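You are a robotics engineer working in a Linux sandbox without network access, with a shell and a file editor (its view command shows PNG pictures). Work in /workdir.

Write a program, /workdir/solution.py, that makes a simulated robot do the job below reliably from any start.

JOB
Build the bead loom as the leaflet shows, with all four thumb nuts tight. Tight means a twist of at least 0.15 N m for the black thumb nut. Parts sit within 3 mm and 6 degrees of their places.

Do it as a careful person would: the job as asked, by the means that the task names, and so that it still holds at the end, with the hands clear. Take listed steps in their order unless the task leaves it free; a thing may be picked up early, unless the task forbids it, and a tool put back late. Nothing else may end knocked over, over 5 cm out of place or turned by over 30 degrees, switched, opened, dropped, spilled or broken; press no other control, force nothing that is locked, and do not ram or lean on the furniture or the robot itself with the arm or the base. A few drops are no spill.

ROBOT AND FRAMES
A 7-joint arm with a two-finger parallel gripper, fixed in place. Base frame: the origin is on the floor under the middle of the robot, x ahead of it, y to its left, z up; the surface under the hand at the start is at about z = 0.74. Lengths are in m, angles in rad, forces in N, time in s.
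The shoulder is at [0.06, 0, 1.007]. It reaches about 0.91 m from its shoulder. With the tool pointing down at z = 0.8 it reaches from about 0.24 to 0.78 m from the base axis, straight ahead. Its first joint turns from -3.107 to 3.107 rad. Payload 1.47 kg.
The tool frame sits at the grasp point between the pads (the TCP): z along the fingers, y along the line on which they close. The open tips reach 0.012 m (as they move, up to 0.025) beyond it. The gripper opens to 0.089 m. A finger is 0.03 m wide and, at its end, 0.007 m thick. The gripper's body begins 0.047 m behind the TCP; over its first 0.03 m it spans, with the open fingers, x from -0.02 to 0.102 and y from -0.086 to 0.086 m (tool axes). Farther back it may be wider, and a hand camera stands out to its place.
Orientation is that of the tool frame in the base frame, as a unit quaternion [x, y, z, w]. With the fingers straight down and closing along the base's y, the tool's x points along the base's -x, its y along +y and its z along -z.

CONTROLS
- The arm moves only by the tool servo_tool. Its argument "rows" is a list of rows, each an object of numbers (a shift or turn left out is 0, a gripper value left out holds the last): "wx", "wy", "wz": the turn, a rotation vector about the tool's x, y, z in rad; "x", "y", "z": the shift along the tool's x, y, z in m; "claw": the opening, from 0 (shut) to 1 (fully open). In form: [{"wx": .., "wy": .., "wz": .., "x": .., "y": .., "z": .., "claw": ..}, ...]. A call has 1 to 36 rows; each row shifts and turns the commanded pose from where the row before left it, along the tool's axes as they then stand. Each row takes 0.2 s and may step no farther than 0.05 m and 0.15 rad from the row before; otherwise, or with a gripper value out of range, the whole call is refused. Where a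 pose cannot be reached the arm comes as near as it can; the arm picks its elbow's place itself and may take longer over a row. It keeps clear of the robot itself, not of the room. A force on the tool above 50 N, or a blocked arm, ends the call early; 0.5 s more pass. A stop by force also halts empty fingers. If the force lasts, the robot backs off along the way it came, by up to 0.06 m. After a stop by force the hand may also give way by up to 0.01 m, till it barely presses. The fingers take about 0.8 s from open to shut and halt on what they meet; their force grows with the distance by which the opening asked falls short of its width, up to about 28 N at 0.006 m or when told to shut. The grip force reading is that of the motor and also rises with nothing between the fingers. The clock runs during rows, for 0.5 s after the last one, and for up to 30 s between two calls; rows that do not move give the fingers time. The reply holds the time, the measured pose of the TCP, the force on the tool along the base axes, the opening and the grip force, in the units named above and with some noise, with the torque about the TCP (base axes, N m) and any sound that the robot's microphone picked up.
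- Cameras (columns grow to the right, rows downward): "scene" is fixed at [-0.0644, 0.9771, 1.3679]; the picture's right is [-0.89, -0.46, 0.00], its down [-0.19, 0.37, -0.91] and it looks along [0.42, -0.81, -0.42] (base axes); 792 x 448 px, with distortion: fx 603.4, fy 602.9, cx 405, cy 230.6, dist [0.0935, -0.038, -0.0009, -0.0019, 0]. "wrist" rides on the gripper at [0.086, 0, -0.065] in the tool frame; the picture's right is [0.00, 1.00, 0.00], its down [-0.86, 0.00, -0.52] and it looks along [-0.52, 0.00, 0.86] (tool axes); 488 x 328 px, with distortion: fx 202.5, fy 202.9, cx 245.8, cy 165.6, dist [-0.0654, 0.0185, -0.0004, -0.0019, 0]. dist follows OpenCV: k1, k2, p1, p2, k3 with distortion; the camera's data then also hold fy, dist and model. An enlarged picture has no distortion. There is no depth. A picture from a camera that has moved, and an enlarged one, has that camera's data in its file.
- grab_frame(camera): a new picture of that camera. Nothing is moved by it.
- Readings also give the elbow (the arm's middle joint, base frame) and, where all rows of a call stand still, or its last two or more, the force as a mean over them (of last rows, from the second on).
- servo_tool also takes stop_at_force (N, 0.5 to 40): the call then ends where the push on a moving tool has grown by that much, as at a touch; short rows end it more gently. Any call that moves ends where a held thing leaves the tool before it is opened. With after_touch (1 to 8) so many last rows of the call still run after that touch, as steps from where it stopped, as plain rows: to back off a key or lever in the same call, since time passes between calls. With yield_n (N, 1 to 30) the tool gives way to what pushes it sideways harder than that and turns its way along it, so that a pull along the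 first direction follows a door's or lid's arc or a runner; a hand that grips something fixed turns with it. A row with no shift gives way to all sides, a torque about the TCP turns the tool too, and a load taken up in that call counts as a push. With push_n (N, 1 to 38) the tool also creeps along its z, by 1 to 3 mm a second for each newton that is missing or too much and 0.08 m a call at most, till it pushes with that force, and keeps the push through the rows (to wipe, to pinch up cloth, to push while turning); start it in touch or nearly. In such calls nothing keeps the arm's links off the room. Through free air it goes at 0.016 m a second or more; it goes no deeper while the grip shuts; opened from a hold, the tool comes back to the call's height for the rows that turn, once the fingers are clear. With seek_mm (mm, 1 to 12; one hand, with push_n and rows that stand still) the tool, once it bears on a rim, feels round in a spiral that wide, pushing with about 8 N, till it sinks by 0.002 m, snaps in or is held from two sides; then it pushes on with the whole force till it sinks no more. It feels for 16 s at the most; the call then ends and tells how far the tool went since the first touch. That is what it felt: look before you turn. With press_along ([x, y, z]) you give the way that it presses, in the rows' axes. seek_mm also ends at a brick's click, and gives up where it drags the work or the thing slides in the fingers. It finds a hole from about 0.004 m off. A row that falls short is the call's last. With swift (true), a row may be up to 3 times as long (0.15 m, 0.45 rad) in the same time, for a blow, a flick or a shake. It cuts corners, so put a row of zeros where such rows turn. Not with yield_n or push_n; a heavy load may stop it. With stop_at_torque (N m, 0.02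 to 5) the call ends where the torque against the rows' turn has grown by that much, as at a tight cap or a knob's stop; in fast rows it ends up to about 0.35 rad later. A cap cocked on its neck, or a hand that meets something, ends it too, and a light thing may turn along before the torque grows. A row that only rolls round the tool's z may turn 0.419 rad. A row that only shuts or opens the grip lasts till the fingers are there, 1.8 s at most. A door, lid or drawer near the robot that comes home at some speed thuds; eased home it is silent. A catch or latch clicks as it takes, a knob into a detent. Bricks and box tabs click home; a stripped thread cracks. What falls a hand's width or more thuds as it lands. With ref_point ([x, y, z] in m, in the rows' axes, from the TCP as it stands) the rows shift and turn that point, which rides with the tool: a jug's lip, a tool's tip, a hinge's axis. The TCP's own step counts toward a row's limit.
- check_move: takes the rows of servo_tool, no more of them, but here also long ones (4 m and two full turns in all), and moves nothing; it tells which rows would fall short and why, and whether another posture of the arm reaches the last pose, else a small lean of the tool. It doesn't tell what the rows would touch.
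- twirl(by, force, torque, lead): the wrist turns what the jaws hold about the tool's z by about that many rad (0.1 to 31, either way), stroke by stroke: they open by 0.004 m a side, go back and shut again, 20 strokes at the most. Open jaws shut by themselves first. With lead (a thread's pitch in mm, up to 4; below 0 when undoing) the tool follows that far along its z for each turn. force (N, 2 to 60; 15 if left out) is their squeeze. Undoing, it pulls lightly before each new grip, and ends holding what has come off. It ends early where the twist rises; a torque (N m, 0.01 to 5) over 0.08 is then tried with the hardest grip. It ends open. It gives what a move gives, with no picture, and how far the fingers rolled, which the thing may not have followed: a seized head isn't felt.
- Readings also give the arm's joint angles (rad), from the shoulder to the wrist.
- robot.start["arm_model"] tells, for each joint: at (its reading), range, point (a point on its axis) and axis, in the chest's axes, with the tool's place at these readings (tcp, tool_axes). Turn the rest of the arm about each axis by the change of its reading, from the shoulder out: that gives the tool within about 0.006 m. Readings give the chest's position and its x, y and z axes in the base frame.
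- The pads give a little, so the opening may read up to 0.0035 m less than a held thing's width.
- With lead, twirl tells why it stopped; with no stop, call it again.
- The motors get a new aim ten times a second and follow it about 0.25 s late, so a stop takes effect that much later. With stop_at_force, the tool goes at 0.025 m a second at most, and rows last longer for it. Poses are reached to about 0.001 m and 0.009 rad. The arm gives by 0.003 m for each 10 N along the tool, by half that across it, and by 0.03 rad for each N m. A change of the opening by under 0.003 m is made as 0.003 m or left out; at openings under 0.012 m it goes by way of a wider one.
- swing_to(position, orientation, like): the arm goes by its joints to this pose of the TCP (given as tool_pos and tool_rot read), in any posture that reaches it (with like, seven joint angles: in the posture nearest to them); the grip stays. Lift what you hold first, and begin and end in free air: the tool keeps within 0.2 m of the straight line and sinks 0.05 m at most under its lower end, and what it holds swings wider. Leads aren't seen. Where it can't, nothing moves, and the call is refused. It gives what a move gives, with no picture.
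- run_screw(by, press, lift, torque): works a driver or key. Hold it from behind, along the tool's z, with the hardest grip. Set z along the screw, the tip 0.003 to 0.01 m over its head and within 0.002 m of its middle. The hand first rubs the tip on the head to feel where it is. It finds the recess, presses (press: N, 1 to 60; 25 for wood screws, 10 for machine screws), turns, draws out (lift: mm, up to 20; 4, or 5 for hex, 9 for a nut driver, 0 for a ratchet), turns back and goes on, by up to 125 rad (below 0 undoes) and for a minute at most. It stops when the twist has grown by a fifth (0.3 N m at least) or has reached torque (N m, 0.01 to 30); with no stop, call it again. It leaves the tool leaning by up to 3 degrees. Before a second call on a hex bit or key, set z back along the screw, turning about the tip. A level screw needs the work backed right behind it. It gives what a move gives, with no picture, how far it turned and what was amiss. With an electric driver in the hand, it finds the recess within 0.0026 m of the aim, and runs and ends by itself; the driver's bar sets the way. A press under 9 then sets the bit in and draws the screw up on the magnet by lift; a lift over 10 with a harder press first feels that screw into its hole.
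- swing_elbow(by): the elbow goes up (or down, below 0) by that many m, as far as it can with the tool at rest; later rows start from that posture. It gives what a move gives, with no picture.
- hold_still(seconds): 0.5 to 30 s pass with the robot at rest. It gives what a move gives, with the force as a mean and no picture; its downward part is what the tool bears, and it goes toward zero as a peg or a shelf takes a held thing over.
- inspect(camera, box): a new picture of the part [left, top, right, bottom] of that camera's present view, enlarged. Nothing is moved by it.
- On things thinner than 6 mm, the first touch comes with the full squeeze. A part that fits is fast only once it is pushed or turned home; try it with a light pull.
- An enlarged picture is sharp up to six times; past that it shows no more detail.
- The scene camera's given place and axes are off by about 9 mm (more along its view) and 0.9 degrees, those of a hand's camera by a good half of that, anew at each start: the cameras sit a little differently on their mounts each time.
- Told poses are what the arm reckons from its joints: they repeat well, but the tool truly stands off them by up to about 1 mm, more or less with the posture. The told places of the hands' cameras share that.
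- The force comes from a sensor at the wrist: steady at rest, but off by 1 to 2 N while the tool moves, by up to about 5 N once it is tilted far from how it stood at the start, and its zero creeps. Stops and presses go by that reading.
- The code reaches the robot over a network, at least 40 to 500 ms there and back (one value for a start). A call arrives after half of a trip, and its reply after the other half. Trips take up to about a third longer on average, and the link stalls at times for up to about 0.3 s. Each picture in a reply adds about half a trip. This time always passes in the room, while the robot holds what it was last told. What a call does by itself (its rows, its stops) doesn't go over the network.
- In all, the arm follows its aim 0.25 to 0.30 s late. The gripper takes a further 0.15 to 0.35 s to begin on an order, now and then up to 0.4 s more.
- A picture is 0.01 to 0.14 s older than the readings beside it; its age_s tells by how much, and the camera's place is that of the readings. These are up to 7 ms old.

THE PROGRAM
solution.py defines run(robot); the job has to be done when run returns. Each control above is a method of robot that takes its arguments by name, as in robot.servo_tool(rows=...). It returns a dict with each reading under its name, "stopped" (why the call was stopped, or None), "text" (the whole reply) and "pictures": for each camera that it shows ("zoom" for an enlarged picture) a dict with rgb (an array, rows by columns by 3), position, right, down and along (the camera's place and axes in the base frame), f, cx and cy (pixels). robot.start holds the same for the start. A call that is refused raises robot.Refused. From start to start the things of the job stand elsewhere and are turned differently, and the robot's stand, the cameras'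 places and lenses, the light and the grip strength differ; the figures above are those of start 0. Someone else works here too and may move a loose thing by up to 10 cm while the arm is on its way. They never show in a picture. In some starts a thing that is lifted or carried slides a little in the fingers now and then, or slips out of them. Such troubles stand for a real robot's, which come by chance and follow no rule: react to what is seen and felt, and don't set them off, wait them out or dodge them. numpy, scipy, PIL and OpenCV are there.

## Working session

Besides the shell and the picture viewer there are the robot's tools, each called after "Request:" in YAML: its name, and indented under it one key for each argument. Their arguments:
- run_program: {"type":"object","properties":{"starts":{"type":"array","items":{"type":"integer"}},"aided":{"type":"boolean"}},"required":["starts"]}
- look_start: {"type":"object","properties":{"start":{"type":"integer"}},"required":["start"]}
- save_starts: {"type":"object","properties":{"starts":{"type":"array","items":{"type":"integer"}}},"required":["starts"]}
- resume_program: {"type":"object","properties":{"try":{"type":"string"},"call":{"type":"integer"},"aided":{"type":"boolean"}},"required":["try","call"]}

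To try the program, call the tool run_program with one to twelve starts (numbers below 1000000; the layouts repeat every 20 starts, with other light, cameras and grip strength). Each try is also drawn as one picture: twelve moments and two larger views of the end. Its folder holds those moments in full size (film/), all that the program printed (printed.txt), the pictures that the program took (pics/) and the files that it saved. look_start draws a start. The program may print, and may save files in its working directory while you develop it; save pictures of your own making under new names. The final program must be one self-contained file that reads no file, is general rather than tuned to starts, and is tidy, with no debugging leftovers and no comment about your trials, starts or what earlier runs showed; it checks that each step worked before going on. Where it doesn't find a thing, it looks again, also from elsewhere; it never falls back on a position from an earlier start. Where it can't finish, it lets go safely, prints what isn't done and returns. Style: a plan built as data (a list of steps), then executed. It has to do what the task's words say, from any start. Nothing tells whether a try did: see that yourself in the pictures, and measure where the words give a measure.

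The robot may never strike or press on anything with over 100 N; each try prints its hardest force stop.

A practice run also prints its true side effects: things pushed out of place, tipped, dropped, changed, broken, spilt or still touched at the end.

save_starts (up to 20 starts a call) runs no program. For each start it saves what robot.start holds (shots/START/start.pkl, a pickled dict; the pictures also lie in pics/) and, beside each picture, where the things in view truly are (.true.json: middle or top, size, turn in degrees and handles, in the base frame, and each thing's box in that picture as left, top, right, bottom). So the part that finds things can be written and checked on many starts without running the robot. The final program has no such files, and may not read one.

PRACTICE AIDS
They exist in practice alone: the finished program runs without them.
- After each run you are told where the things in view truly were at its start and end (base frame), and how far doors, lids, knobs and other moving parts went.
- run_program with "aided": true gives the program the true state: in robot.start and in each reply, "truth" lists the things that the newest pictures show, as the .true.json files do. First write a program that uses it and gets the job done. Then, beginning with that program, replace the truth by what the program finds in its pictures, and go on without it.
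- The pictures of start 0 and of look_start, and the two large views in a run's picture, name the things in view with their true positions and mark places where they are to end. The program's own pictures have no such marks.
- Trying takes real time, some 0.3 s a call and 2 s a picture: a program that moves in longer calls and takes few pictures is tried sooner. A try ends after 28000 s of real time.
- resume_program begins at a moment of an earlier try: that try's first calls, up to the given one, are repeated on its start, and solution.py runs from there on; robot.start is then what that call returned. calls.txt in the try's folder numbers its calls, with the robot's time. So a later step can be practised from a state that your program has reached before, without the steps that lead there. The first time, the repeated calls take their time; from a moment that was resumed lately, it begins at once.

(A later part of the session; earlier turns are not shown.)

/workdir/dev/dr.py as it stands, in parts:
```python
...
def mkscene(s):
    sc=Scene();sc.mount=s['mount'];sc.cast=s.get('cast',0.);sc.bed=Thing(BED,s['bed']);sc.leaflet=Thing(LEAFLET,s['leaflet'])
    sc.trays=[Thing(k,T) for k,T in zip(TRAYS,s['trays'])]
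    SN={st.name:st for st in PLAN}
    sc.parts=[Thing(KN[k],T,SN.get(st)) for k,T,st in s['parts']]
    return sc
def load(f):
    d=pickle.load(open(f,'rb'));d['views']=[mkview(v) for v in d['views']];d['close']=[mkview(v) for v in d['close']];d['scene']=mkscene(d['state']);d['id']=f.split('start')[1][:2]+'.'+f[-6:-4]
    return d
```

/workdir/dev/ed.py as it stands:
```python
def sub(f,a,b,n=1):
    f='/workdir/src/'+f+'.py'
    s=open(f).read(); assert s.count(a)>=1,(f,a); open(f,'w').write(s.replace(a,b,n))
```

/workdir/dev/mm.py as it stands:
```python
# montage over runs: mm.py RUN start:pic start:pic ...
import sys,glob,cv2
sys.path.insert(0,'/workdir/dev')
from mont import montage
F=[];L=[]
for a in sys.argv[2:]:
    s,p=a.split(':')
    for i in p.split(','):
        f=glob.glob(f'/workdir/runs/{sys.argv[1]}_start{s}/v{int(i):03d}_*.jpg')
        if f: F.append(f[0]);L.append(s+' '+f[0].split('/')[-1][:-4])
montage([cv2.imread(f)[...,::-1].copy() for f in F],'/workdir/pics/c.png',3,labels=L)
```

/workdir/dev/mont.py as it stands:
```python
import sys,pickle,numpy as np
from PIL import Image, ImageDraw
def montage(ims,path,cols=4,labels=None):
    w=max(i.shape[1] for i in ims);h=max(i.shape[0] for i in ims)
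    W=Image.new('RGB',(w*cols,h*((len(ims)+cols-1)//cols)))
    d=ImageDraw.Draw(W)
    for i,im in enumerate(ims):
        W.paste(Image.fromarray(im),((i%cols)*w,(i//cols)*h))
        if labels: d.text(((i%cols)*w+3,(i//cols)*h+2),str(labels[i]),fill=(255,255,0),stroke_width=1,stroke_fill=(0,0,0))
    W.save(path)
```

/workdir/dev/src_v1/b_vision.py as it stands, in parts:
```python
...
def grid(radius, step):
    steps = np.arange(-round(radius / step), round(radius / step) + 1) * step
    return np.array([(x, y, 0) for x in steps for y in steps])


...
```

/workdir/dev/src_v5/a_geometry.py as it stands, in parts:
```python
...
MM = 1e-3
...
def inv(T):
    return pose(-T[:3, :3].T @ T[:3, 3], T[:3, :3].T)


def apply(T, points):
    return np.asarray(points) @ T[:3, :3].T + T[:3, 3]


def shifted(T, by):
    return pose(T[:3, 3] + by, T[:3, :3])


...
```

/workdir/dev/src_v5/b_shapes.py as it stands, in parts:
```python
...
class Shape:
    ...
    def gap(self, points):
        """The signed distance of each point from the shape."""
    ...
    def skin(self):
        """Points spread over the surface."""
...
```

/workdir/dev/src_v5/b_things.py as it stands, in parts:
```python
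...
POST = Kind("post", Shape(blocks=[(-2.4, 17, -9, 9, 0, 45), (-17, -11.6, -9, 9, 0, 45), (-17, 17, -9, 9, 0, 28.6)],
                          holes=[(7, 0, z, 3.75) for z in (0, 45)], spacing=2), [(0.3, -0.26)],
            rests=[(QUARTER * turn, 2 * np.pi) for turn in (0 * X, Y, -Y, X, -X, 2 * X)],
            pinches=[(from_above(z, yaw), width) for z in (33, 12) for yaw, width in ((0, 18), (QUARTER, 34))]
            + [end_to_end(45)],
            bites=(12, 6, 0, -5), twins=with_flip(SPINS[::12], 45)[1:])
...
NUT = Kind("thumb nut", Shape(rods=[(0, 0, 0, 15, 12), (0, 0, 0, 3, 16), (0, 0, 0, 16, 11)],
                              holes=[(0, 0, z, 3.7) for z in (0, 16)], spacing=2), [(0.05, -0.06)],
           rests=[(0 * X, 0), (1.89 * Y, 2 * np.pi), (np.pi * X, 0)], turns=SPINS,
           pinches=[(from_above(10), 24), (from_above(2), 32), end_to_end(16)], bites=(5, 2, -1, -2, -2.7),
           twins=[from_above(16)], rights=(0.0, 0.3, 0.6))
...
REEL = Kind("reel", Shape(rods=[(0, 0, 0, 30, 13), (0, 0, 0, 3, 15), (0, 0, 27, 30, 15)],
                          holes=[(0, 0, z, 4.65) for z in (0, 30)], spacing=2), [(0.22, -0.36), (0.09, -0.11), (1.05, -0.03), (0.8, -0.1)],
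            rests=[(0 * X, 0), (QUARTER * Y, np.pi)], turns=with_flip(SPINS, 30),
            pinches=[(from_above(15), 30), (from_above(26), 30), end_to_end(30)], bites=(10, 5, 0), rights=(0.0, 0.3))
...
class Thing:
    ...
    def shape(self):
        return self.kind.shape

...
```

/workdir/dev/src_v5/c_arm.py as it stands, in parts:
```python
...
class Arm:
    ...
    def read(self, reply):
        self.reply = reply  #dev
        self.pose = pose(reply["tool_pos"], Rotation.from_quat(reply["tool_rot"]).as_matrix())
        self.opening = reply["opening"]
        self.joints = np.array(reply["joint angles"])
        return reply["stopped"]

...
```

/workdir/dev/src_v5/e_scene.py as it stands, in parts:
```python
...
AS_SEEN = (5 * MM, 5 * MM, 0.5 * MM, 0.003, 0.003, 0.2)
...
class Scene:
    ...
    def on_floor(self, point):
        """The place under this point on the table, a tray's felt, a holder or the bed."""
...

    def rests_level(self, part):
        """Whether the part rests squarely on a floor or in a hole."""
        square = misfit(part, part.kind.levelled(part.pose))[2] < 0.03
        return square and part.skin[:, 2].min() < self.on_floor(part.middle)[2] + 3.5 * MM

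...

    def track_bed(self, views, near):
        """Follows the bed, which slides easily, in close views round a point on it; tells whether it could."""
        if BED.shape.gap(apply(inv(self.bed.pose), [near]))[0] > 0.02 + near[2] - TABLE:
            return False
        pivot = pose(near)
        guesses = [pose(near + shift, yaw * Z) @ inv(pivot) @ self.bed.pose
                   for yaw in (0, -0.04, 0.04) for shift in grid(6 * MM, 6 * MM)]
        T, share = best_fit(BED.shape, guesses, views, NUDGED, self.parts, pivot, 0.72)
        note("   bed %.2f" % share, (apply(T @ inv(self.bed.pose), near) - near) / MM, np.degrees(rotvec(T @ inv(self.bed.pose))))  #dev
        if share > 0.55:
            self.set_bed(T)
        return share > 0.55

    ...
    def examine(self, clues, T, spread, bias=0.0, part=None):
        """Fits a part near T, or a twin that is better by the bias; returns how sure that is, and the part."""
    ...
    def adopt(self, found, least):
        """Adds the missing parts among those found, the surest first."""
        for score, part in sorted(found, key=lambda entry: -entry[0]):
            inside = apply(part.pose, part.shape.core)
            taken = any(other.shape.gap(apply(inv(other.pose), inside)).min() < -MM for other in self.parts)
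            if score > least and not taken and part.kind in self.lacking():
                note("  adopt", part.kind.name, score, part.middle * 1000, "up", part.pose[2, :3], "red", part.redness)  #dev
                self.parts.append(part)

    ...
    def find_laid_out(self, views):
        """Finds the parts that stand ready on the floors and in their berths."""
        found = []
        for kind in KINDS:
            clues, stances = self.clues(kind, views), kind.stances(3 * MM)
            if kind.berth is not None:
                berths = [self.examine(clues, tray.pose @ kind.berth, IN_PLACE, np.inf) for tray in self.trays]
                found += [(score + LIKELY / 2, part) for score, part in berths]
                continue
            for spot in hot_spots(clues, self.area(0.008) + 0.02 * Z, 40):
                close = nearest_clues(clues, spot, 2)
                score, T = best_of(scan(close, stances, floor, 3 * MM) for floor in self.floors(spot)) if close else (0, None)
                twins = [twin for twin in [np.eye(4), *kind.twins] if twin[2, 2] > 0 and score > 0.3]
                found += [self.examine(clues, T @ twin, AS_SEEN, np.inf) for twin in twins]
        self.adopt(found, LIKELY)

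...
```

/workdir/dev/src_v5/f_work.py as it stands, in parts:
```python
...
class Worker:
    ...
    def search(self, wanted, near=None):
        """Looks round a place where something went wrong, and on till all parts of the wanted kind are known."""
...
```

```bash
cd /workdir && sed -n 206,251p runs/018_start101/log.txt | cut -c1-230; echo; for s in 90 91 92 93 94 95 96 97 98 99 100 101; do echo -n "$s: "; awk '/== pin 1/,/== red reel/' runs/018_start$s/log.txt | grep -E "==|bear|seek" | awk '{ if ($1=="==") printf " | "; else if ($2=="seek") printf "S%s ", $3; else printf "%s ", $4}'; echo; done
```

```text
== pin 1 1153.2
071   relocate 0.89 [ 0.06  0.06 -0.02] [ 0.1   0.08 -0.03]
071   suspect pin 0.151 [737.31 104.06 782.88] 0.2
074   adopt pin 0.2 [736.8  104.39 773.99] up [-0.  0.  1.] red 0.0
085   move True rest 0 0 cost 0.5 0.0 0.0 width 0.008 0.022 0.016
085   seen 0.40 [-0.13 -0.45 -0.02] polar [ 0.    0.   -0.13] joints [ 1.16  0.59  0.03  1.6  -0.02  0.96 -0.12]
086   grip 8.0 error [ 0.17  0.01 -0.56] [0.1, 0.1, -0.8]
086   held 1.00 best 1.00 [-0.16 -0.47 -0.02] [-0.03  0.06  0.  ]
086    bed 0.93 [ 0.19 -0.35  0.26] [-0.06 -0.01 -0.06]
087   held 1.00 best 1.00 [-0.79 -0.4  -0.09] [-0.06  0.1   0.  ]
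087    bed 0.66 [-0.49  0.24  0.26] [-0.02  0.01 -0.  ]
088   above [-0.35 -0.02  0.29]
088   way in 17.7 None [0.3, 0.1, -1.0]
088   bear 4.0 10.3 [-0.1, -0.2, -1.2] True
088   bear 10 10.0 [0.1, 0.3, -0.8] True
088   seek -2.6 None 1259.4
088   bear 3.0 -2.5 [0.9, -2.0, 0.3] True
088    bed 0.81 [ 0.77 -1.47 -0.14] [-0.06  0.05 -0.04]
088   seated 0.44 free 0.86 [ 1.58 -0.13  5.11]
090   MISHAP the pin may not be seated [0.42 0.38 0.77] 1267.5
090   relocate 0.87 [-0.18  0.38 -0.62] [-0.01 -0.05 -0.03]
090    bed 0.80 [ 0.22 -0.29  0.27] [-0.04  0.    0.05]
090   suspect pin 0.153 [419.11 378.12 784.31] 0.143
096   relocate 0.89 [-0.09  0.35 -0.23] [ 0.13  0.07 -0.05]
107   relocate 0.82 [-0.07  0.07  0.07] [ 0.03 -0.01  0.02]
118   relocate 0.89 [ 0.14 -0.17 -0.1 ] [ 0.04 -0.01  0.01]
129   move True rest 0 0 cost 0.5 0.0 0.0 width 0.008 0.022 0.016
129   seen 0.42 [-1.03  0.27 -0.  ] polar [ 0.    0.   -0.11] joints [ 0.04  0.92  0.2   1.05 -0.17  1.19 -0.03]
130   grip 8.0 error [ 0.08  0.39 -0.08] [0.6, 0.1, -0.3]
130   held 0.96 best 0.96 [ 0.32 -0.85 -0.07] [ 0.04  0.48 -0.  ]
130    bed 0.92 [-0.19 -0.24  0.12] [-0.06 -0.02 -0.09]
131   STOP stopped in row 9: the force on the tool changed by as much as was asked; the commanded pose now lies on the row's line, as far along as the tool got [0.42 0.38 0.86] [ 0.34  0.34  0.5   1.99 -0.22  0.87  0.06] 0.008 [0.
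131   MISHAP stopped in row 9: the force on the tool changed by as much as was asked; the commanded pose now lies on the row's line, as far along as the tool got [0.42 0.38 0.86] 1436.2
131   relocate 0.94 [ 0.18  0.26 -0.31] [-0.   -0.03  0.06]
131    bed 0.88 [ 0.1  -0.17  0.31] [-0.03 -0.08  0.17]
131   suspect pin 0.358 [409.18 304.77 785.36] 0.189
134   adopt pin 0.189 [409.55 304.54 785.84] up [-0. -0.  1.] red 0.0
137   relocate 0.91 [-0.12  0.22 -0.22] [ 0.1   0.07 -0.16]
137    bed 0.77 [ 0.01 -0.09  0.6 ] [-0.02 -0.01  0.02]
137   suspect pin 0.255 [420.48 382.6  774.62] 0.179
151   relocate 0.87 [-0.09  0.15 -0.6 ] [ 0.05  0.04 -0.01]
151 gone pin [0.41 0.3  0.79]
162   relocate 0.90 [ 0.1  -0.12 -0.16] [-0.02 -0.02  0.03]
173   adopt pin 0.189 [409.53 304.74 785.83] up [-0. -0.  1.] red 0.0
173   adopt pin 0.179 [418.26 375.99 774.05] up [-0. -0.  1.] red 0.0
173   claim [0.33 0.88 0.05]

90:  | 10.8 10.2 S-2.0 -1.9  | -0.7  | 
91:  | 10.8 -0.6  | -0.1  | 
92:  | -0.4  | -0.0  | 
93:  | 11.0 -0.6  | 0.6  | 
94:  | 10.1 -1.0  | 0.2  | 
95:  | -0.2  | 10.9 10.5 S-2.4 -2.4  | 
96:  | 11.4 10.9 S-0.4 -0.4  | 12.1 12.1 S10.0 10.1 9.4 S6.0 6.1 4.7 -0.2  | 
97:  | -0.3  | 10.9 10.7 S-2.1 -2.1  | 
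98:  | 12.4 12.0 S9.7 8.9 7.6 S0.1 0.1 0.2  | 0.3  | 
99:  | 10.6 10.2 S-2.9 -2.8  | -0.2  | 
100:  | 10.4 -0.5  | 10.7 10.4 S-1.0 -1.0  | 
101:  | 10.3 10.0 S-2.6 -2.5  | 0.2  | 
```

```bash
cd /workdir && python dev/mm.py 018 96:78,79 98:73,74 101:87,88,89,90 && echo ok
```

```text
ok
```

View /workdir/pics/c.png

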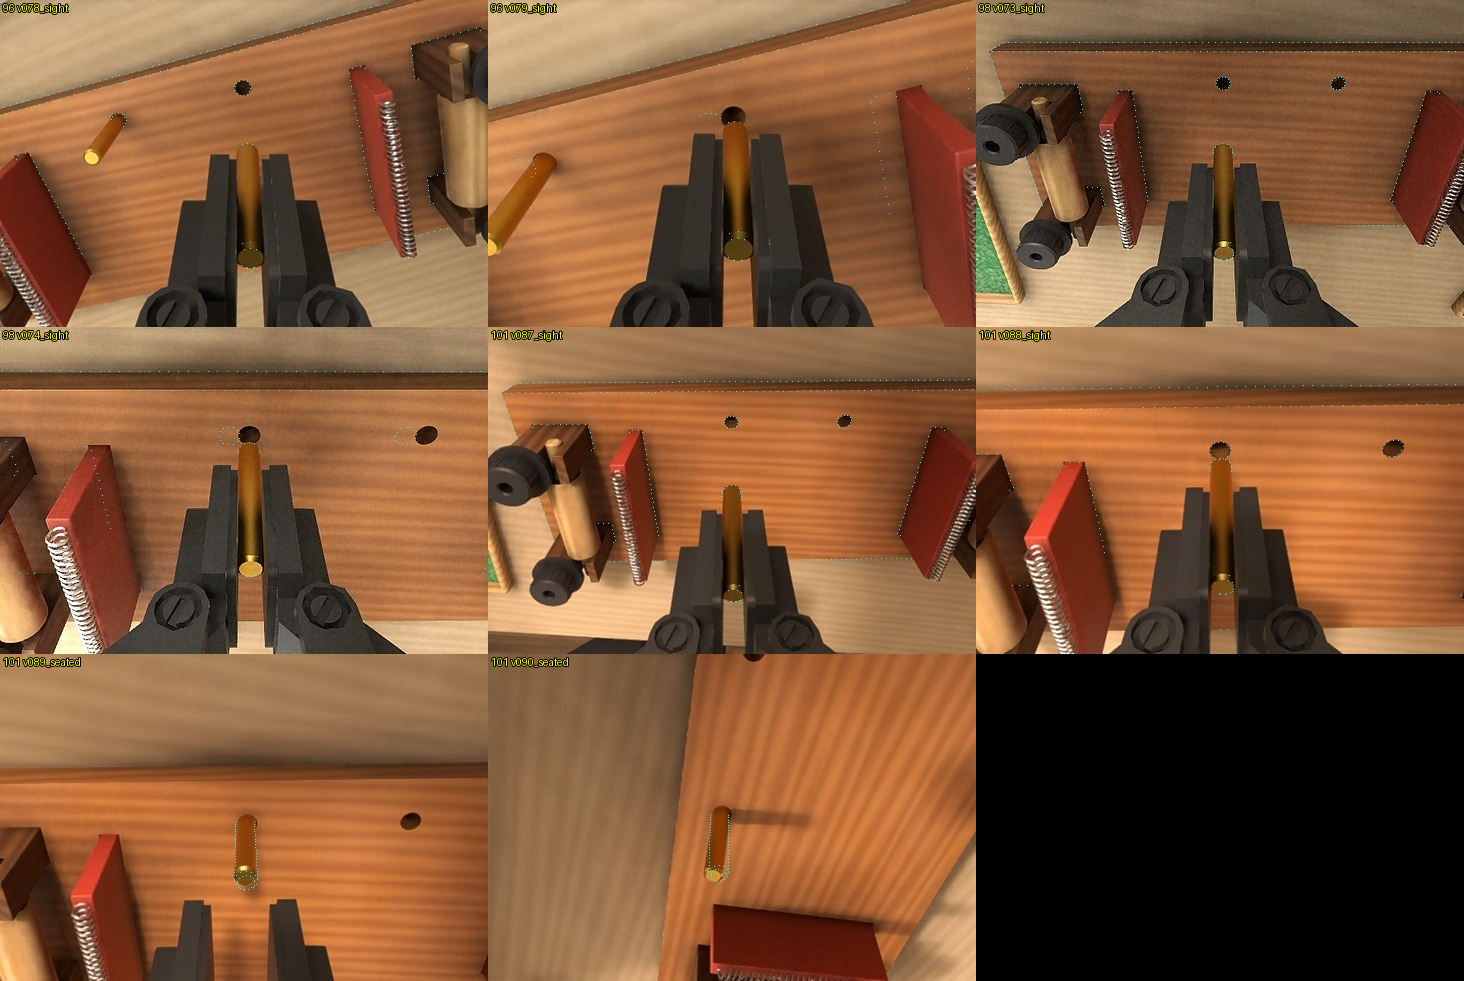

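```bash
cd /workdir && grep -n "MISHAP the comb" -B42 -A32 runs/018_start91/log.txt | cut -c1-175 | sed 's/; the commanded.*one//' 
```

```text
164-059   way in 15.4 None [0.1, -0.1, -0.1]
165-059   bear 4.0 6.6 [-0.1, -0.2, 0.0] True
166-059   twirl from [-0.59  0.38  0.08  1.95 -0.04  0.82  0.08]
167-059   twirl -3.8  1020.2 .2] | mean force: [-0.03, -0.02, -0.09] | moment: [-0.02, -0.01, 0.01] | opening: 0.0371 | finger_force: 0.0 | joint angles: [0.171, 0.513, -0.766
168-059   twirl -5.5  1081.0 , 0.1] | mean force: [-0.14, -0.05, -0.18] | moment: [0.02, -0.01, 0.02] | opening: 0.0352 | finger_force: 0.1 | joint angles: [0.185, 0.513, -0.7
169-059   twirl -6.4 the twist at the wrist rose to the torque asked for 1114.2 , 0.01] | opening: 0.0352 | finger_force: 0.0 | joint angles: [-0.248, 0.4, -0.297, 1.96, 0.183
170-059    bed 0.72 [-3.79 -0.93  0.21] [ 0.   -0.   -0.92]
171-059   seated 0.80 free 0.79 [ 0.22 -0.01  0.25]
172-== comb 1 1120.9
173-061   move True rest 0 0 cost 0.5 0.1 0.0 width 0.008 0.022 0.016
174-061   seen 0.33 [0.51 0.28 0.03] polar [ 0.   -0.   -1.08] joints [ 0.43  0.4   0.02  1.89 -0.01  0.85 -1.07]
175-062   grip 8.0 error [-0.24  0.26 -0.13] [0.4, -0.1, 0.3]
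176-062   held 0.89 best 0.89 [-0.25  0.24 -0.11] [ 0.14 -0.37 -0.05]
177-062    bed 0.88 [ 0.37 -0.47 -0.17] [-0.02 -0.    0.11]
178-063   held 0.81 best 0.83 [ 1.32  0.52 -5.55] [ 0.8  -1.36  0.07]
179-063    bed 0.94 [-0.41  0.11 -0.18] [-0.01 -0.02 -0.13]
180-064   above [-0.4  -0.22 -0.09]
181-064   way in 5.3 None [-3.7, 0.2, 2.4]
182-064   bear 4.0 5.4 [-1.3, 0.2, 0.3] True
183-064   bear 10 5.2 [-0.6, 0.2, 0.5] True
184-064   seek 4.2 stopped in row 4: it sank and bears again, or is held from two sides 1168.0
185-064   bear 3.0 4.1 [0.3, 0.2, 0.6] True
186-064   held 0.80 best 0.80 [ 0.09 -0.21  0.07] [-0.18 -0.92 -0.02]
187-064    bed 0.93 [1.14 1.63 0.05] [-0.    0.   -0.23]
188-065   held 0.94 best 0.94 [-0.3   0.13 -0.13] [0.07 0.   0.13]
189-065    bed 0.87 [ 0.16 -0.26 -0.24] [ 0.   -0.03 -0.09]
190-066   above [-0.29  0.03 -0.86]
191-066   way in 4.5 None [-4.5, 0.9, 3.4]
192-066   bear 4.0 4.4 [-0.9, 0.2, 0.7] True
193-066   bear 10 4.4 [-0.6, 0.1, 0.1] True
194-066   seek 3.3 None 1206.6
195-066   bear 3.0 3.4 [0.2, -0.3, 0.3] True
196-066   held 0.85 best 0.85 [-0.29 -0.29 -0.14] [-0.26 -1.46  0.03]
197-066    bed 0.97 [-0.77 -0.8   0.05] [-0.04  0.01  0.02]
198-067   held 0.91 best 0.91 [ 0.04 -0.06 -0.19] [ 0.02 -0.32 -0.01]
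199-067    bed 0.93 [0.02 0.06 0.01] [-0.01 -0.02  0.08]
200-068   above [ 0.35  0.56 -0.05]
201-068   way in 3.9 None [-2.7, 0.4, 1.1]
202-068   bear 4.0 3.9 [-0.5, 0.3, 1.3] True
203-068   bear 10 3.9 [-0.9, 0.0, 1.6] True
204-068   seek 3.7 stopped in row 4: it sank and bears again, or is held from two sides 1237.5
205-068   bear 3.0 3.3 [1.0, 0.3, 0.9] True
206:068   MISHAP the comb does not go into its place None 1239.1
207-068   relocate 0.95 [-0.73  1.4  -0.4 ] [-0.1  -0.02  0.29]
208-068    bed 0.97 [0.14 0.14 0.27] [-0.02 -0.   -0.05]
209-068   suspect comb 0.502 [ 482.73 -119.9   785.9 ] 0.478
210-071   adopt comb 0.478 [ 482.87 -119.95  787.04] up [0. 0. 1.] red 0.0
211-074   move True rest 0 0 cost 0.5 0.0 0.0 width 0.008 0.022 0.016
212-074   seen 0.52 [ 0.36 -0.34 -0.  ] polar [ 0.    0.01 -0.23] joints [-0.1   0.09 -0.17  2.32  0.02  0.74 -0.25]
213-075   grip 8.0 error [ 0.03 -0.29 -0.3 ] [0.1, 0.3, 0.0]
214-075   held 0.88 best 0.88 [ 0.57  1.03 -0.1 ] [-0.29 -0.32 -0.03]
215-075    bed 0.95 [ 0.34 -0.95 -0.02] [-0.01 -0.    0.02]
216-076   held 0.76 best 0.77 [ 2.61 -1.04  0.46] [ 0.33 -2.85  1.32]
217-076    bed 0.85 [-0.21  0.89  0.18] [ 0.04 -0.02 -0.2 ]
218-077   above [ 0.38 -0.57 -0.38]
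219-077   way in 5.6 None [0.1, 0.0, 2.1]
220-077   bear 4.0 -0.7 [0.8, 0.0, 1.1] True
221-077    bed 0.92 [-0.2  -0.13 -0.16] [0.01 0.   0.16]
222-077   seated 0.76 free 0.78 [0.23 0.01 1.11]
223-== comb 2 1317.8
224-079   move True rest 0 0 cost 0.5 0.1 0.0 width 0.008 0.022 0.016
225-079   seen 0.35 [-0.58 -1.56  0.01] polar [-0.    0.    0.77] joints [-0.7   0.75 -0.02  1.33  0.01  1.06  0.77]
226-080   grip 8.0 error [ 0.43 -0.99 -0.23] [0.6, 0.2, 0.2]
227-080   held 0.87 best 0.87 [-1.9   0.49 -0.12] [ 0.22 -0.2   0.22]
228-080    bed 0.96 [ 0.12 -0.28 -0.01] [-0.01 -0.    0.07]
229-081   held 0.86 best 0.86 [ 2.25 -0.34 -0.1 ] [0.2  2.51 0.56]
230-081    bed 0.90 [0.22 0.15 0.17] [-0.01 -0.02  0.01]
231-082   above [0.24 0.15 0.34]
232-082   way in 5.4 None [-3.5, 0.6, 3.1]
233-082   bear 4.0 4.6 [-0.9, -0.5, 0.0] True
234-082   bear 10 0.9 [-0.7, 0.6, 0.2] True
235-082    bed 0.90 [-0.25  0.19  0.03] [-0.01  0.04 -0.07]
236-082   seated 0.91 free 0.90 [ 0.41 -0.06  0.98]
237-== pin 1 1359.3
238-084   move True rest 0 0 cost 0.5 0.0 0.0 width 0.008 0.022 0.016
```

```bash
cd /workdir && grep -n "MISHAP the roller" -B16 -A14 runs/018_start97/log.txt | cut -c1-175 | sed 's/; the commanded.*one//'; for s in 90 91 92 93 94 95 96 97 98 99 100 101; do echo -n "$s: "; awk '/== comb 1/,/== pin 1/' runs/018_start$s/log.txt | grep -E "==|bear|seek|way in" | awk '{ if ($1=="==") printf " | "; else if ($2=="seek") printf "S%s ", $3; else if ($2=="way") printf "W%s%s ", $4, ($5=="None"?"":"!"); else printf "%s ", $4}'; echo; done
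```

```text
97-== roller 2 294.8
98-036   move True rest 0 0 cost 2.3 0.4 0.1 width 0.021 0.035 0.029
99-036   seen 0.56 [-0.24 -0.21  0.04] polar [-0.    0.   -1.07] joints [ 0.49  0.24 -0.    2.15  0.    0.75 -1.07]
100-037   grip 20.4 error [-0.18 -0.28  0.31] [-0.6, -0.4, 0.2]
101-037   held 0.57 best 0.60 [-4.45 -1.63  3.44] [ 0.13 -2.22 -0.35]
102-037    bed 0.95 [ 0.11 -0.25  0.43] [ 0.01 -0.02  0.12]
103-038   held 0.68 best 0.68 [-0.52  0.66  0.01] [ 0.    0.14 -0.15]
104-038    bed 0.96 [-0.19 -0.02  0.24] [-0.01 -0.01  0.02]
105-039   above [ 0.39 -0.05  0.86]
106-039   way in 28.2 None [-0.4, -0.4, 0.0]
107-039   bear 4.0 16.2 [-0.5, -0.2, 0.7] True
108-039   bear 5 16.1 [-0.5, -0.4, 0.9] True
109-039   seek 6.6 stopped in row 4: it sank and bears again, or is held from two sides 331.2
110-039   bear 3.0 6.8 [-0.6, -0.3, 0.9] True
111-039   bear 5 6.8 [-0.7, -0.1, 1.2] True
112-039    bed 0.87 [0.1  0.04 0.  ] [-0.03  0.01 -0.06]
113:039   MISHAP the roller may not be seated [ 0.3  -0.15  0.78] 341.5
114-039   relocate 0.91 [ 0.24 -0.03 -0.33] [-0.03 -0.02 -0.07]
115-039    bed 0.82 [-0.11 -0.16  0.43] [0.   0.02 0.06]
116-039   suspect roller 0.455 [ 302.41 -149.22  797.89] 0.392
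117-042   adopt roller 0.392 [ 302.55 -148.92  798.5 ] up [-0.96 -0.02  0.27] red 0.0
118-045   move True rest 0 0 cost 1.0 0.3 0.5 width 0.021 0.035 0.029
119-045   seen 0.47 [-0.4  -1.14  0.06] polar [-0.1  -0.02  1.07] joints [-0.5  -0.47  0.01  2.87 -0.15  0.73  1.24]
120-046   grip 20.8 error [-0.43 -0.2   0.6 ] [-1.3, -0.7, 0.1]
121-046   held 0.71 best 0.71 [-0.79 -0.46  0.04] [-0.05  1.08 -0.25]
122-046    bed 0.96 [-0.32 -0.45  0.23] [ 0.04 -0.01  0.01]
123-047   held 0.66 best 0.66 [ 0.99 -0.45 -0.1 ] [-0.01 -0.95 -0.04]
124-047    bed 0.97 [ 0.27 -0.08  0.06] [0.04 0.   0.01]
125-048   above [0.12 0.22 0.3 ]
126-048   way in 28.0 None [-0.3, -0.8, 0.0]
127-048   bear 4.0 0.3 [-0.4, -0.9, 0.8] True
90:  | W4.9 0.1  | W8.2 4.1 0.5  | 
91:  | W5.3 5.4 5.2 S4.2 4.1 W4.5 4.4 4.4 S3.3 3.4 W3.9 3.9 3.9 S3.7 3.3 W5.6 -0.7  | W5.4 4.6 0.9  | 
92:  | W4.4 0.3  | W6.0 0.1  | 
93:  | W5.4 0.3  | W6.2 5.2 0.5  | 
94:  | W5.2 2.4 -0.6  | W6.2 6.0 5.0 S-2.0 -2.3  | 
95:  | W4.3 1.1  | W3.7 0.3  | 
96:  | W3.9 -0.2  | W4.5 0.2  | 
97:  | W5.6 1.3 -0.3  | W4.3 -0.3  | 
98:  | W5.6 4.2 -0.4  | W4.3 0.5  | 
99:  | W5.0 0.0  | W4.5 -0.0  | 
100:  | W4.6 0.9  | W4.6 -0.1  | 
101:  | W3.9 -0.8  | W3.5 2.2 -0.6  | 
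```

```bash
cd /workdir && python dev/mm.py 018 97:37,38,39 91:62,63,64 && grep -h "held" runs/018_start*/log.txt | grep -v STOP | awk '{gsub(/[\[\]]/," "); if ($3!=$5) print}' | cut -c1-100
```

```text
014   seek -0.2 stopped in row 4: it sank and bears again, or is held from two sides; the commanded 
044   seek 4.7 stopped in row 4: it sank and bears again, or is held from two sides; the commanded p
054   seek 5.2 stopped in row 4: it sank and bears again, or is held from two sides; the commanded p
079   seek -1.0 stopped in row 4: it sank and bears again, or is held from two sides; the commanded 
087   held 0.65 best 0.70  -0.24  1.25 -0.48   -0.52 -0.08  0.2  
014   seek -1.4 stopped in row 4: it sank and bears again, or is held from two sides; the commanded 
033   held 0.61 best 0.65  -2.66 -0.01  3.06    0.   -2.32 -0.17 
034   seek -4.6 stopped in row 4: it sank and bears again, or is held from two sides; the commanded 
057   held 0.62 best 0.83   2.78 -0.46 -4.99   -0.21 -0.26 -0.09 
184   held 0.50 best 0.71   1.12 -0.62 -0.62   -0.18  0.15 -0.14 
019   seek -1.0 stopped in row 4: it sank and bears again, or is held from two sides; the commanded 
054   seek 4.6 stopped in row 4: it sank and bears again, or is held from two sides; the commanded p
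059   seek 5.4 stopped in row 4: it sank and bears again, or is held from two sides; the commanded p
068   held 0.73 best 0.80   3.48 -0.88 -2.56   -2.91 -8.05  0.15 
063   held 0.81 best 0.83   1.32  0.52 -5.55    0.8  -1.36  0.07 
064   seek 4.2 stopped in row 4: it sank and bears again, or is held from two sides; the commanded p
068   seek 3.7 stopped in row 4: it sank and bears again, or is held from two sides; the commanded p
076   held 0.76 best 0.77   2.61 -1.04  0.46    0.33 -2.85  1.32 
029   seek -1.0 stopped in row 4: it sank and bears again, or is held from two sides; the commanded 
082   held 0.69 best 0.74   2.75 -0.22 -4.61   -0.03 -0.18 -0.01 
058   held 0.44 best 0.73   2.35 -0.74 -4.34   -0.04  0.7  -0.02 
075   held 0.75 best 0.80  -2.49 -0.67  3.1    -0.36 10.84  1.   
076   seek -2.0 stopped in row 4: it sank and bears again, or is held from two sides; the commanded 
045   held 0.58 best 0.61  -0.54  0.23  2.2    -0.02 -1.59  0.1  
019   seek -1.1 stopped in row 4: it sank and bears again, or is held from two sides; the commanded 
049   seek 4.5 stopped in row 4: it sank and bears again, or is held from two sides; the commanded p
074   seek -0.4 stopped in row 4: it sank and bears again, or is held from two sides; the commanded 
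094   held 0.80 best 0.86  -0.69  0.57  1.5     0.03 -2.64 -0.17 
017   held 0.85 best 0.89   0.5  -0.7  -2.71   0.12 0.44 0.49 
019   seek -1.3 stopped in row 4: it sank and bears again, or is held from two sides; the commanded 
029   seek -1.4 stopped in row 4: it sank and bears again, or is held from two sides; the commanded 
037   held 0.57 best 0.60  -4.45 -1.63  3.44    0.13 -2.22 -0.35 
039   seek 6.6 stopped in row 4: it sank and bears again, or is held from two sides; the commanded p
053   seek 5.4 stopped in row 4: it sank and bears again, or is held from two sides; the commanded p
068   seek 5.7 stopped in row 4: it sank and bears again, or is held from two sides; the commanded p
096   held 0.57 best 0.73   2.88 -0.88 -4.31    0.78  0.14 -0.01 
024   seek -0.9 stopped in row 4: it sank and bears again, or is held from two sides; the commanded 
074   seek 0.1 stopped in row 4: it sank and bears again, or is held from two sides; the commanded p
019   seek -0.7 stopped in row 4: it sank and bears again, or is held from two sides; the commanded 
022   held 0.45 best 0.65  -0.91  0.61 16.76    0.67 -3.12 -0.1  
024   seek -0.8 stopped in row 4: it sank and bears again, or is held from two sides; the commanded 
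054   seek 5.4 stopped in row 4: it sank and bears again, or is held from two sides; the commanded p
059   seek 6.0 stopped in row 4: it sank and bears again, or is held from two sides; the commanded p
```

View /workdir/pics/c.png

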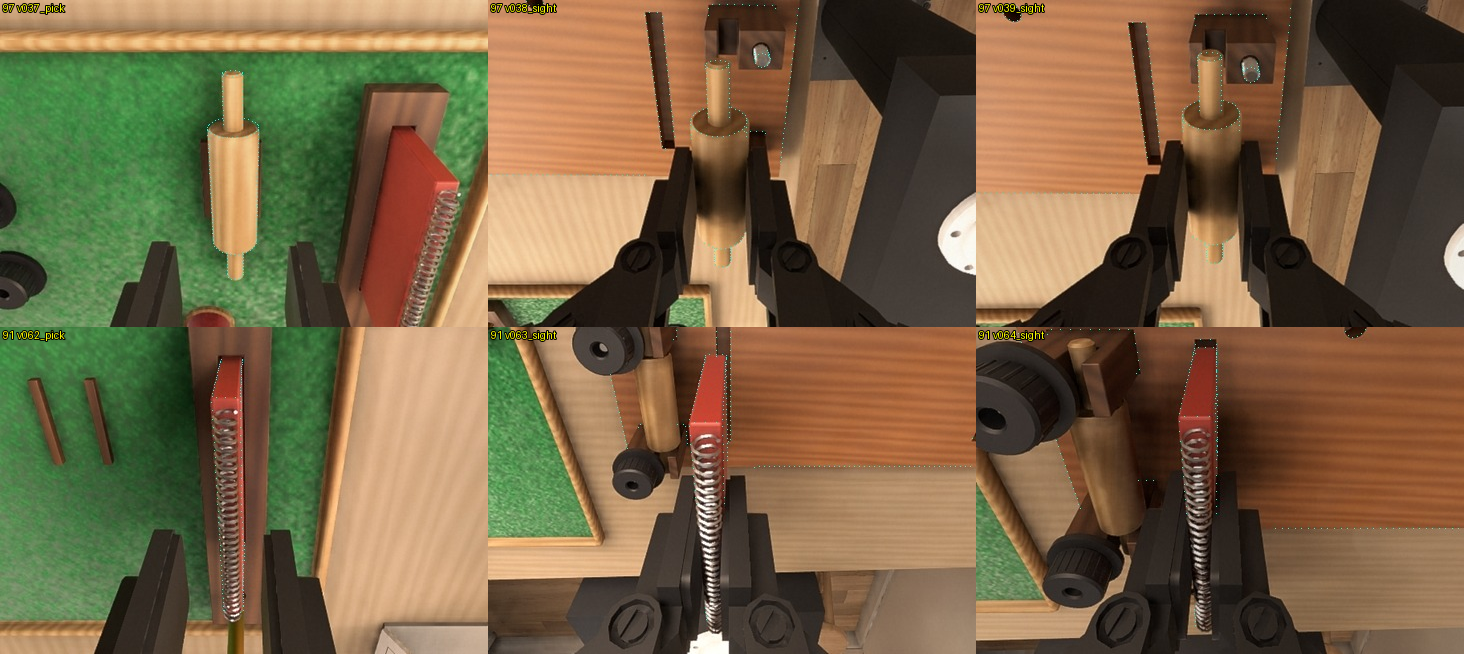

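```bash
cd /workdir && cat > dev/hs.py <<'EOF'
import sys,re,glob
for f in sorted(glob.glob('/workdir/runs/%s_start*/log.txt'%sys.argv[1])):
    L=open(f).read().split('\n');step=''
    for i,l in enumerate(L):
        if l.startswith('=='): step=l[3:16]
        m=re.search(r'held (\S+) best (\S+) \[(.*?)\] \[(.*?)\]',l)
        if m and m[1]!=m[2]:
            nxt=[]
            for k in L[i+1:i+16]:
                if k.startswith('==') or 'seated' in k or 'twirl' in k: break
                w=k.split()
                if len(w)>2 and w[1]=='bear': nxt.append(w[3])
                if len(w)>2 and w[1]=='seek': nxt.append('S'+w[2])
                if len(w)>2 and w[1]=='held': nxt.append('h'+re.sub(r'\s+',' ',k[k.index('['):k.index(']')+1]))
                if 'set down' in k: nxt.append(k[6:])
            print(f.split('start')[1][:-8],l[:3],step,m[1],m[2],re.sub(r'\s+',' ',m[3]),'|',m[4].split()[1],'=>',' '.join(nxt))
EOF
python dev/hs.py 018; sed -n 1,40p dev/dr.py
```

```text
100 087 white reel 13 0.65 0.70 -0.24 1.25 -0.48 | -0.08 => h[-0.06 0.24 0.11] 0.2
101 033 roller 1 234. 0.61 0.65 -2.66 -0.01 3.06 | -2.32 => 16.9 16.6 S-4.6 -4.6
101 057 thumb nut 4 8 0.62 0.83  2.78 -0.46 -4.99 | -0.26 => h[-0.13 -0.15 -0.18] 6.0
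101 184 white reel 16 0.50 0.71  1.12 -0.62 -0.62 | 0.15 => h[-0. -0.02 -0.04] 0.2
90 068 comb 2 1139.3 0.73 0.80  3.48 -0.88 -2.56 | -8.05 => 4.1 0.5
91 063 comb 1 1120.9 0.81 0.83  1.32 0.52 -5.55 | -1.36 => 5.4 5.2 S4.2 4.1 h[ 0.09 -0.21 0.07] h[-0.3 0.13 -0.13] 4.4 4.4
91 076 comb 1 1120.9 0.76 0.77  2.61 -1.04 0.46 | -2.85 => -0.7
92 082 red reel 1232 0.69 0.74  2.75 -0.22 -4.61 | -0.18 => h[ 0.12 0.11 -0.18] 0.5
93 058 thumb nut 4 9 0.44 0.73  2.35 -0.74 -4.34 | 0.7 => h[ 0.05 -0.5 -0.04] 5.7
94 075 comb 2 1134.0 0.75 0.80 -2.49 -0.67 3.1  | 10.84 => 6.0 5.0 S-2.0 -2.3
95 045 roller 1 278. 0.58 0.61 -0.54 0.23 2.2  | -1.59 => -1.5
96 094 pin 2 1172.3 0.80 0.86 -0.69 0.57 1.5  | -2.64 => -0.2
97 017 post 2 139.6 0.85 0.89  0.5 -0.7 -2.71 | 0.44 => h[ 0.02 -0.18 0.18] 4.1 4.0 S-1.3 -1.3
97 037 roller 2 294. 0.57 0.60 -4.45 -1.63 3.44 | -2.22 => h[-0.52 0.66 0.01] 16.2 16.1 S6.6 6.8 6.8
97 096 white reel 13 0.57 0.73  2.88 -0.88 -4.31 | 0.14 => h[-0.54 -0.31 -0.09] -0.1
99 022 post 3 151.8 0.45 0.65 -0.91 0.61 16.76 | -3.12 => h[-0.19 -0.08 -0.03] 4.5 4.5 S-0.8 -0.8
import os
os.environ.setdefault('SRC','a_geometry b_shapes b_vision b_things c_arm d_plan e_scene')
exec(open('/workdir/dev/lib.py').read())
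def note(*a): pass
DROPS=sorted(glob.glob('/workdir/runs/015_*/drop*.pkl'))
KN={k.name:k for k in KINDS}
def mkview(d):
    R=d['told'][:3,:3]
    v=View(dict(right=R[:,0],down=R[:,1],along=R[:,2],position=d['told'][:3,3],f=d['f'],cx=d['middle'][0],cy=d['middle'][1],rgb=d['rgb']))
    v.camera=d['camera'];v.screens=[Thing(Kind('hand',hand_shape(o,False)),T) for T,o in d['screens']]
    return v
def mkscene(s):
    sc=Scene();sc.mount=s['mount'];sc.cast=s.get('cast',0.);sc.bed=Thing(BED,s['bed']);sc.leaflet=Thing(LEAFLET,s['leaflet'])
    sc.trays=[Thing(k,T) for k,T in zip(TRAYS,s['trays'])]
    SN={st.name:st for st in PLAN}
    sc.parts=[Thing(KN[k],T,SN.get(st)) for k,T,st in s['parts']]
    return sc
def load(f):
    d=pickle.load(open(f,'rb'));d['views']=[mkview(v) for v in d['views']];d['close']=[mkview(v) for v in d['close']];d['scene']=mkscene(d['state']);d['id']=f.split('start')[1][:2]+'.'+f[-6:-4]
    return d
```

```bash
cd /workdir && cat dev/ed.py; ls runs/018_start90/pics | head -8; ls runs/018_start90/pics | wc -l; cat runs/018_start90/pics/$(ls runs/018_start90/pics | grep json | sed -n 5p); python - <<'EOF'
import os,glob,pickle
os.environ['SRC']='a_geometry b_shapes b_vision b_things c_arm d_plan e_scene'
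exec(open('/workdir/dev/dr.py').read())
for f in sorted(glob.glob('/workdir/runs/018_start*/')):
    s=sorted(glob.glob(f+'s0*.pkl'))[0]
    sc=mkscene(pickle.load(open(s,'rb'))['state'])
    print(f[-9:],len(sc.parts),[(p.kind.name,round((p.skin[:,2].min()-sc.on_floor(p.middle)[2])/MM,1)) for p in sc.parts if p.kind in (POST,NUT,REEL) and abs(p.skin[:,2].min()-sc.on_floor(p.middle)[2])>1.5*MM])
EOF
```

```text
def sub(f,a,b,n=1):
    f='/workdir/src/'+f+'.py'
    s=open(f).read(); assert s.count(a)>=1,(f,a); open(f,'w').write(s.replace(a,b,n))
000_scene.json
000_scene.png
000_wrist.json
000_wrist.png
001_zoom.json
001_zoom.png
008_zoom.json
008_zoom.png
202
{"position": [0.4478, 0.217, 1.0341], "right": [0.4875, -0.8731, -0.0008], "down": [-0.817, -0.4565, 0.3522], "along": [-0.3079, -0.1711, -0.9359], "f": 296.7, "cx": 245.0, "cy": 257.0, "age_s": 0.054}start100/ 16 []
start101/ 15 [('thumb nut', np.float64(-4.9)), ('post', np.float64(-4.4))]
_start90/ 16 []
_start91/ 16 []
_start92/ 16 [('reel', np.float64(-4.7))]
_start93/ 16 [('reel', np.float64(-4.9)), ('thumb nut', np.float64(-4.7))]
_start94/ 16 []
_start95/ 16 []
_start96/ 16 []
_start97/ 16 [('post', np.float64(-4.6)), ('reel', np.float64(-4.4))]
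_start98/ 16 []
_start99/ 16 []
```

```bash
cd /workdir && python - <<'EOF'
exec(open('dev/ed.py').read())
sub('e_scene','''    def rests_level(self, part):''','''    def floored(self, kind, T):
        """The pose T of a part, raised or lowered onto the floor under it."""
        return shifted(T, (self.on_floor(T[:3, 3])[2] - apply(T, kind.shape.skin)[:, 2].min()) * Z)

    def rests_level(self, part):''')
sub('e_scene','''found += [self.examine(clues, T @ twin, AS_SEEN, np.inf) for twin in twins]''','''found += [self.examine(clues, self.floored(kind, T) @ twin, AS_SEEN, np.inf) for twin in twins]''')
sub('e_scene','''taken = any(other.shape.gap(apply(inv(other.pose), inside)).min() < -MM for other in self.parts)''',
 '''taken = any(np.mean(other.shape.gap(apply(inv(other.pose), inside)) < -MM) > 0.15 for other in self.parts)''')
sub('e_scene','''    def track_bed(self, views, near):
        """Follows the bed, which slides easily, in close views round a point on it; tells whether it could."""''',
'''    def track_bed(self, views, near, play=6 * MM):
        """Follows the bed, which may have slid by the play, in close views round a point; tells whether it could."""''')
sub('e_scene','''for yaw in (0, -0.04, 0.04) for shift in grid(6 * MM, 6 * MM)]''','''for yaw in {0, -7 * play, 7 * play} for shift in grid(play, 6 * MM)]''')
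EOF
grep -n "def best_fit" -A10 src/b_vision.py; cat dev/lib.py | head -40; cat dev/d9.py
```

```text
165:def best_fit(shape, guesses, views, spread, others=(), pivot=None, enough=0.8):
166-    """The best of the fits from these guesses; the search ends at one that is good enough."""
167-    best = guesses[0], 0.0
168-    for guess in guesses:
169-        best = max(best, fit(shape, guess, views, spread, others, pivot=pivot), key=lambda found: found[1])
170-        if best[1] > enough:
171-            break
172-    return best
173-
174-
175-class Clues:
import sys,pickle,glob,time,os
sys.path.insert(0,'/workdir/dev')
from mont import montage
for _f in os.environ.get('SRC','a_geometry b_shapes b_vision b_things c_arm d_plan').split(): exec(compile(open(f'/workdir/src/{_f}.py').read(),_f,'exec'))
np.set_printoptions(precision=3,suppress=True,linewidth=170)
def overlay(v,bodies,sc=1,others=()):
    im=cv2.resize(v.rgb,None,fx=sc,fy=sc,interpolation=cv2.INTER_CUBIC)
    for b in bodies:
        P,n=v.outline(b.shape,b.pose);P=P[v.shows(P,[o for o in others if o is not b])]
        for u in v.project(P):
            x,y=np.round((u+.5)*sc-.5).astype(int); im[y,x]=(0,255,255)
            if sc>1: im[y:y+2,x:x+2]=(0,255,255)
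    return im
def truth_body(t):
    n=t['name'];x,y,z=t['centre'];a=np.radians(t['yaw']);f=t['foot_top_z'][0]
    if n=='warp roller': return Thing(ROLLER,flat(x,y,.7555,a+np.pi/2)@pose(turn=(0,np.pi/2,0)))
    s={'loom bed':BED,'loom post':POST,'red warp comb':COMB,'reel pin':PIN,'red thread reel':REEL,'white thread reel':REEL,'black thumb nut':NUT}[n]
    return Thing(s,flat(x,y,f,a))
SETS=sorted(glob.glob('/workdir/runs/00[89]*/log.pkl'))
def undist(pic):
    K=np.array([[pic['f'],0,pic['cx']],[0,pic['fy'],pic['cy']],[0,0,1]]); K2=K.copy(); K2[1,1]=pic['f']
    return dict(pic,rgb=cv2.undistort(pic['rgb'],K,np.array(pic['dist']),None,K2))
exec(open('/workdir/dev/sv.py').read())
from multiprocessing import Pool
import re,io,contextlib
def one(d):
    o,V=survey_of(d);sc=Scene();buf=io.StringIO();t0=time.time()
    with contextlib.redirect_stdout(buf):
        ok=sc.sketch(o);ok2=sc.calibrate(V);t1=time.time();sc.find_laid_out(V)
    old=[]
    for l in open(d+'/log.txt'):
        if l.startswith('==') or l.startswith('  move') or 'seen' in l: break
        m=re.match(r'\s*adopt (.*?) ([\d.]+) \[(.*?)\]',l)
        if m: old.append((m[1],np.array(m[3].split(),float)*MM))
    miss=[(k,p) for k,p in old if not any(q.kind.name==k and norm(q.middle-p)<.003 for q in sc.parts)]
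    L=buf.getvalue().split('\n');mins={}
    for l in L:
        m=re.match(r'\s*adopt (.*?) ([\d.]+) ',l)
        if m: mins[m[1][:4]]=min(mins.get(m[1][:4],9),round(float(m[2]),2))
    print(d[-2:],ok,ok2,len(V),len(sc.parts),len(old),[l for l in L if l.startswith('sketch')][0][7:],[l[5:10] for l in L if l.startswith('tray')],*[mins.get(k.name[:4]) for k in KINDS],'MISS' if miss else '',[(k,np.round(min([norm(q.middle-p)/MM for q in sc.parts if q.kind.name==k]+[999]),1)) for k,p in miss] or '','%.0f+%.0fs'%(t1-t0,time.time()-t1),flush=True)
    pickle.dump(dict(cast=sc.cast,mount=sc.mount,bed=sc.bed.pose,leaflet=sc.leaflet.pose,trays=[t.pose for t in sc.trays],parts=[(p.kind.name,p.pose,None) for p in sc.parts]),open(d+'/state.pkl','wb'))
D=[d for a in sys.argv[1:] for d in sorted(glob.glob('/workdir/runs/'+a))]
with Pool(2) as p: p.map(one,D,1)
```

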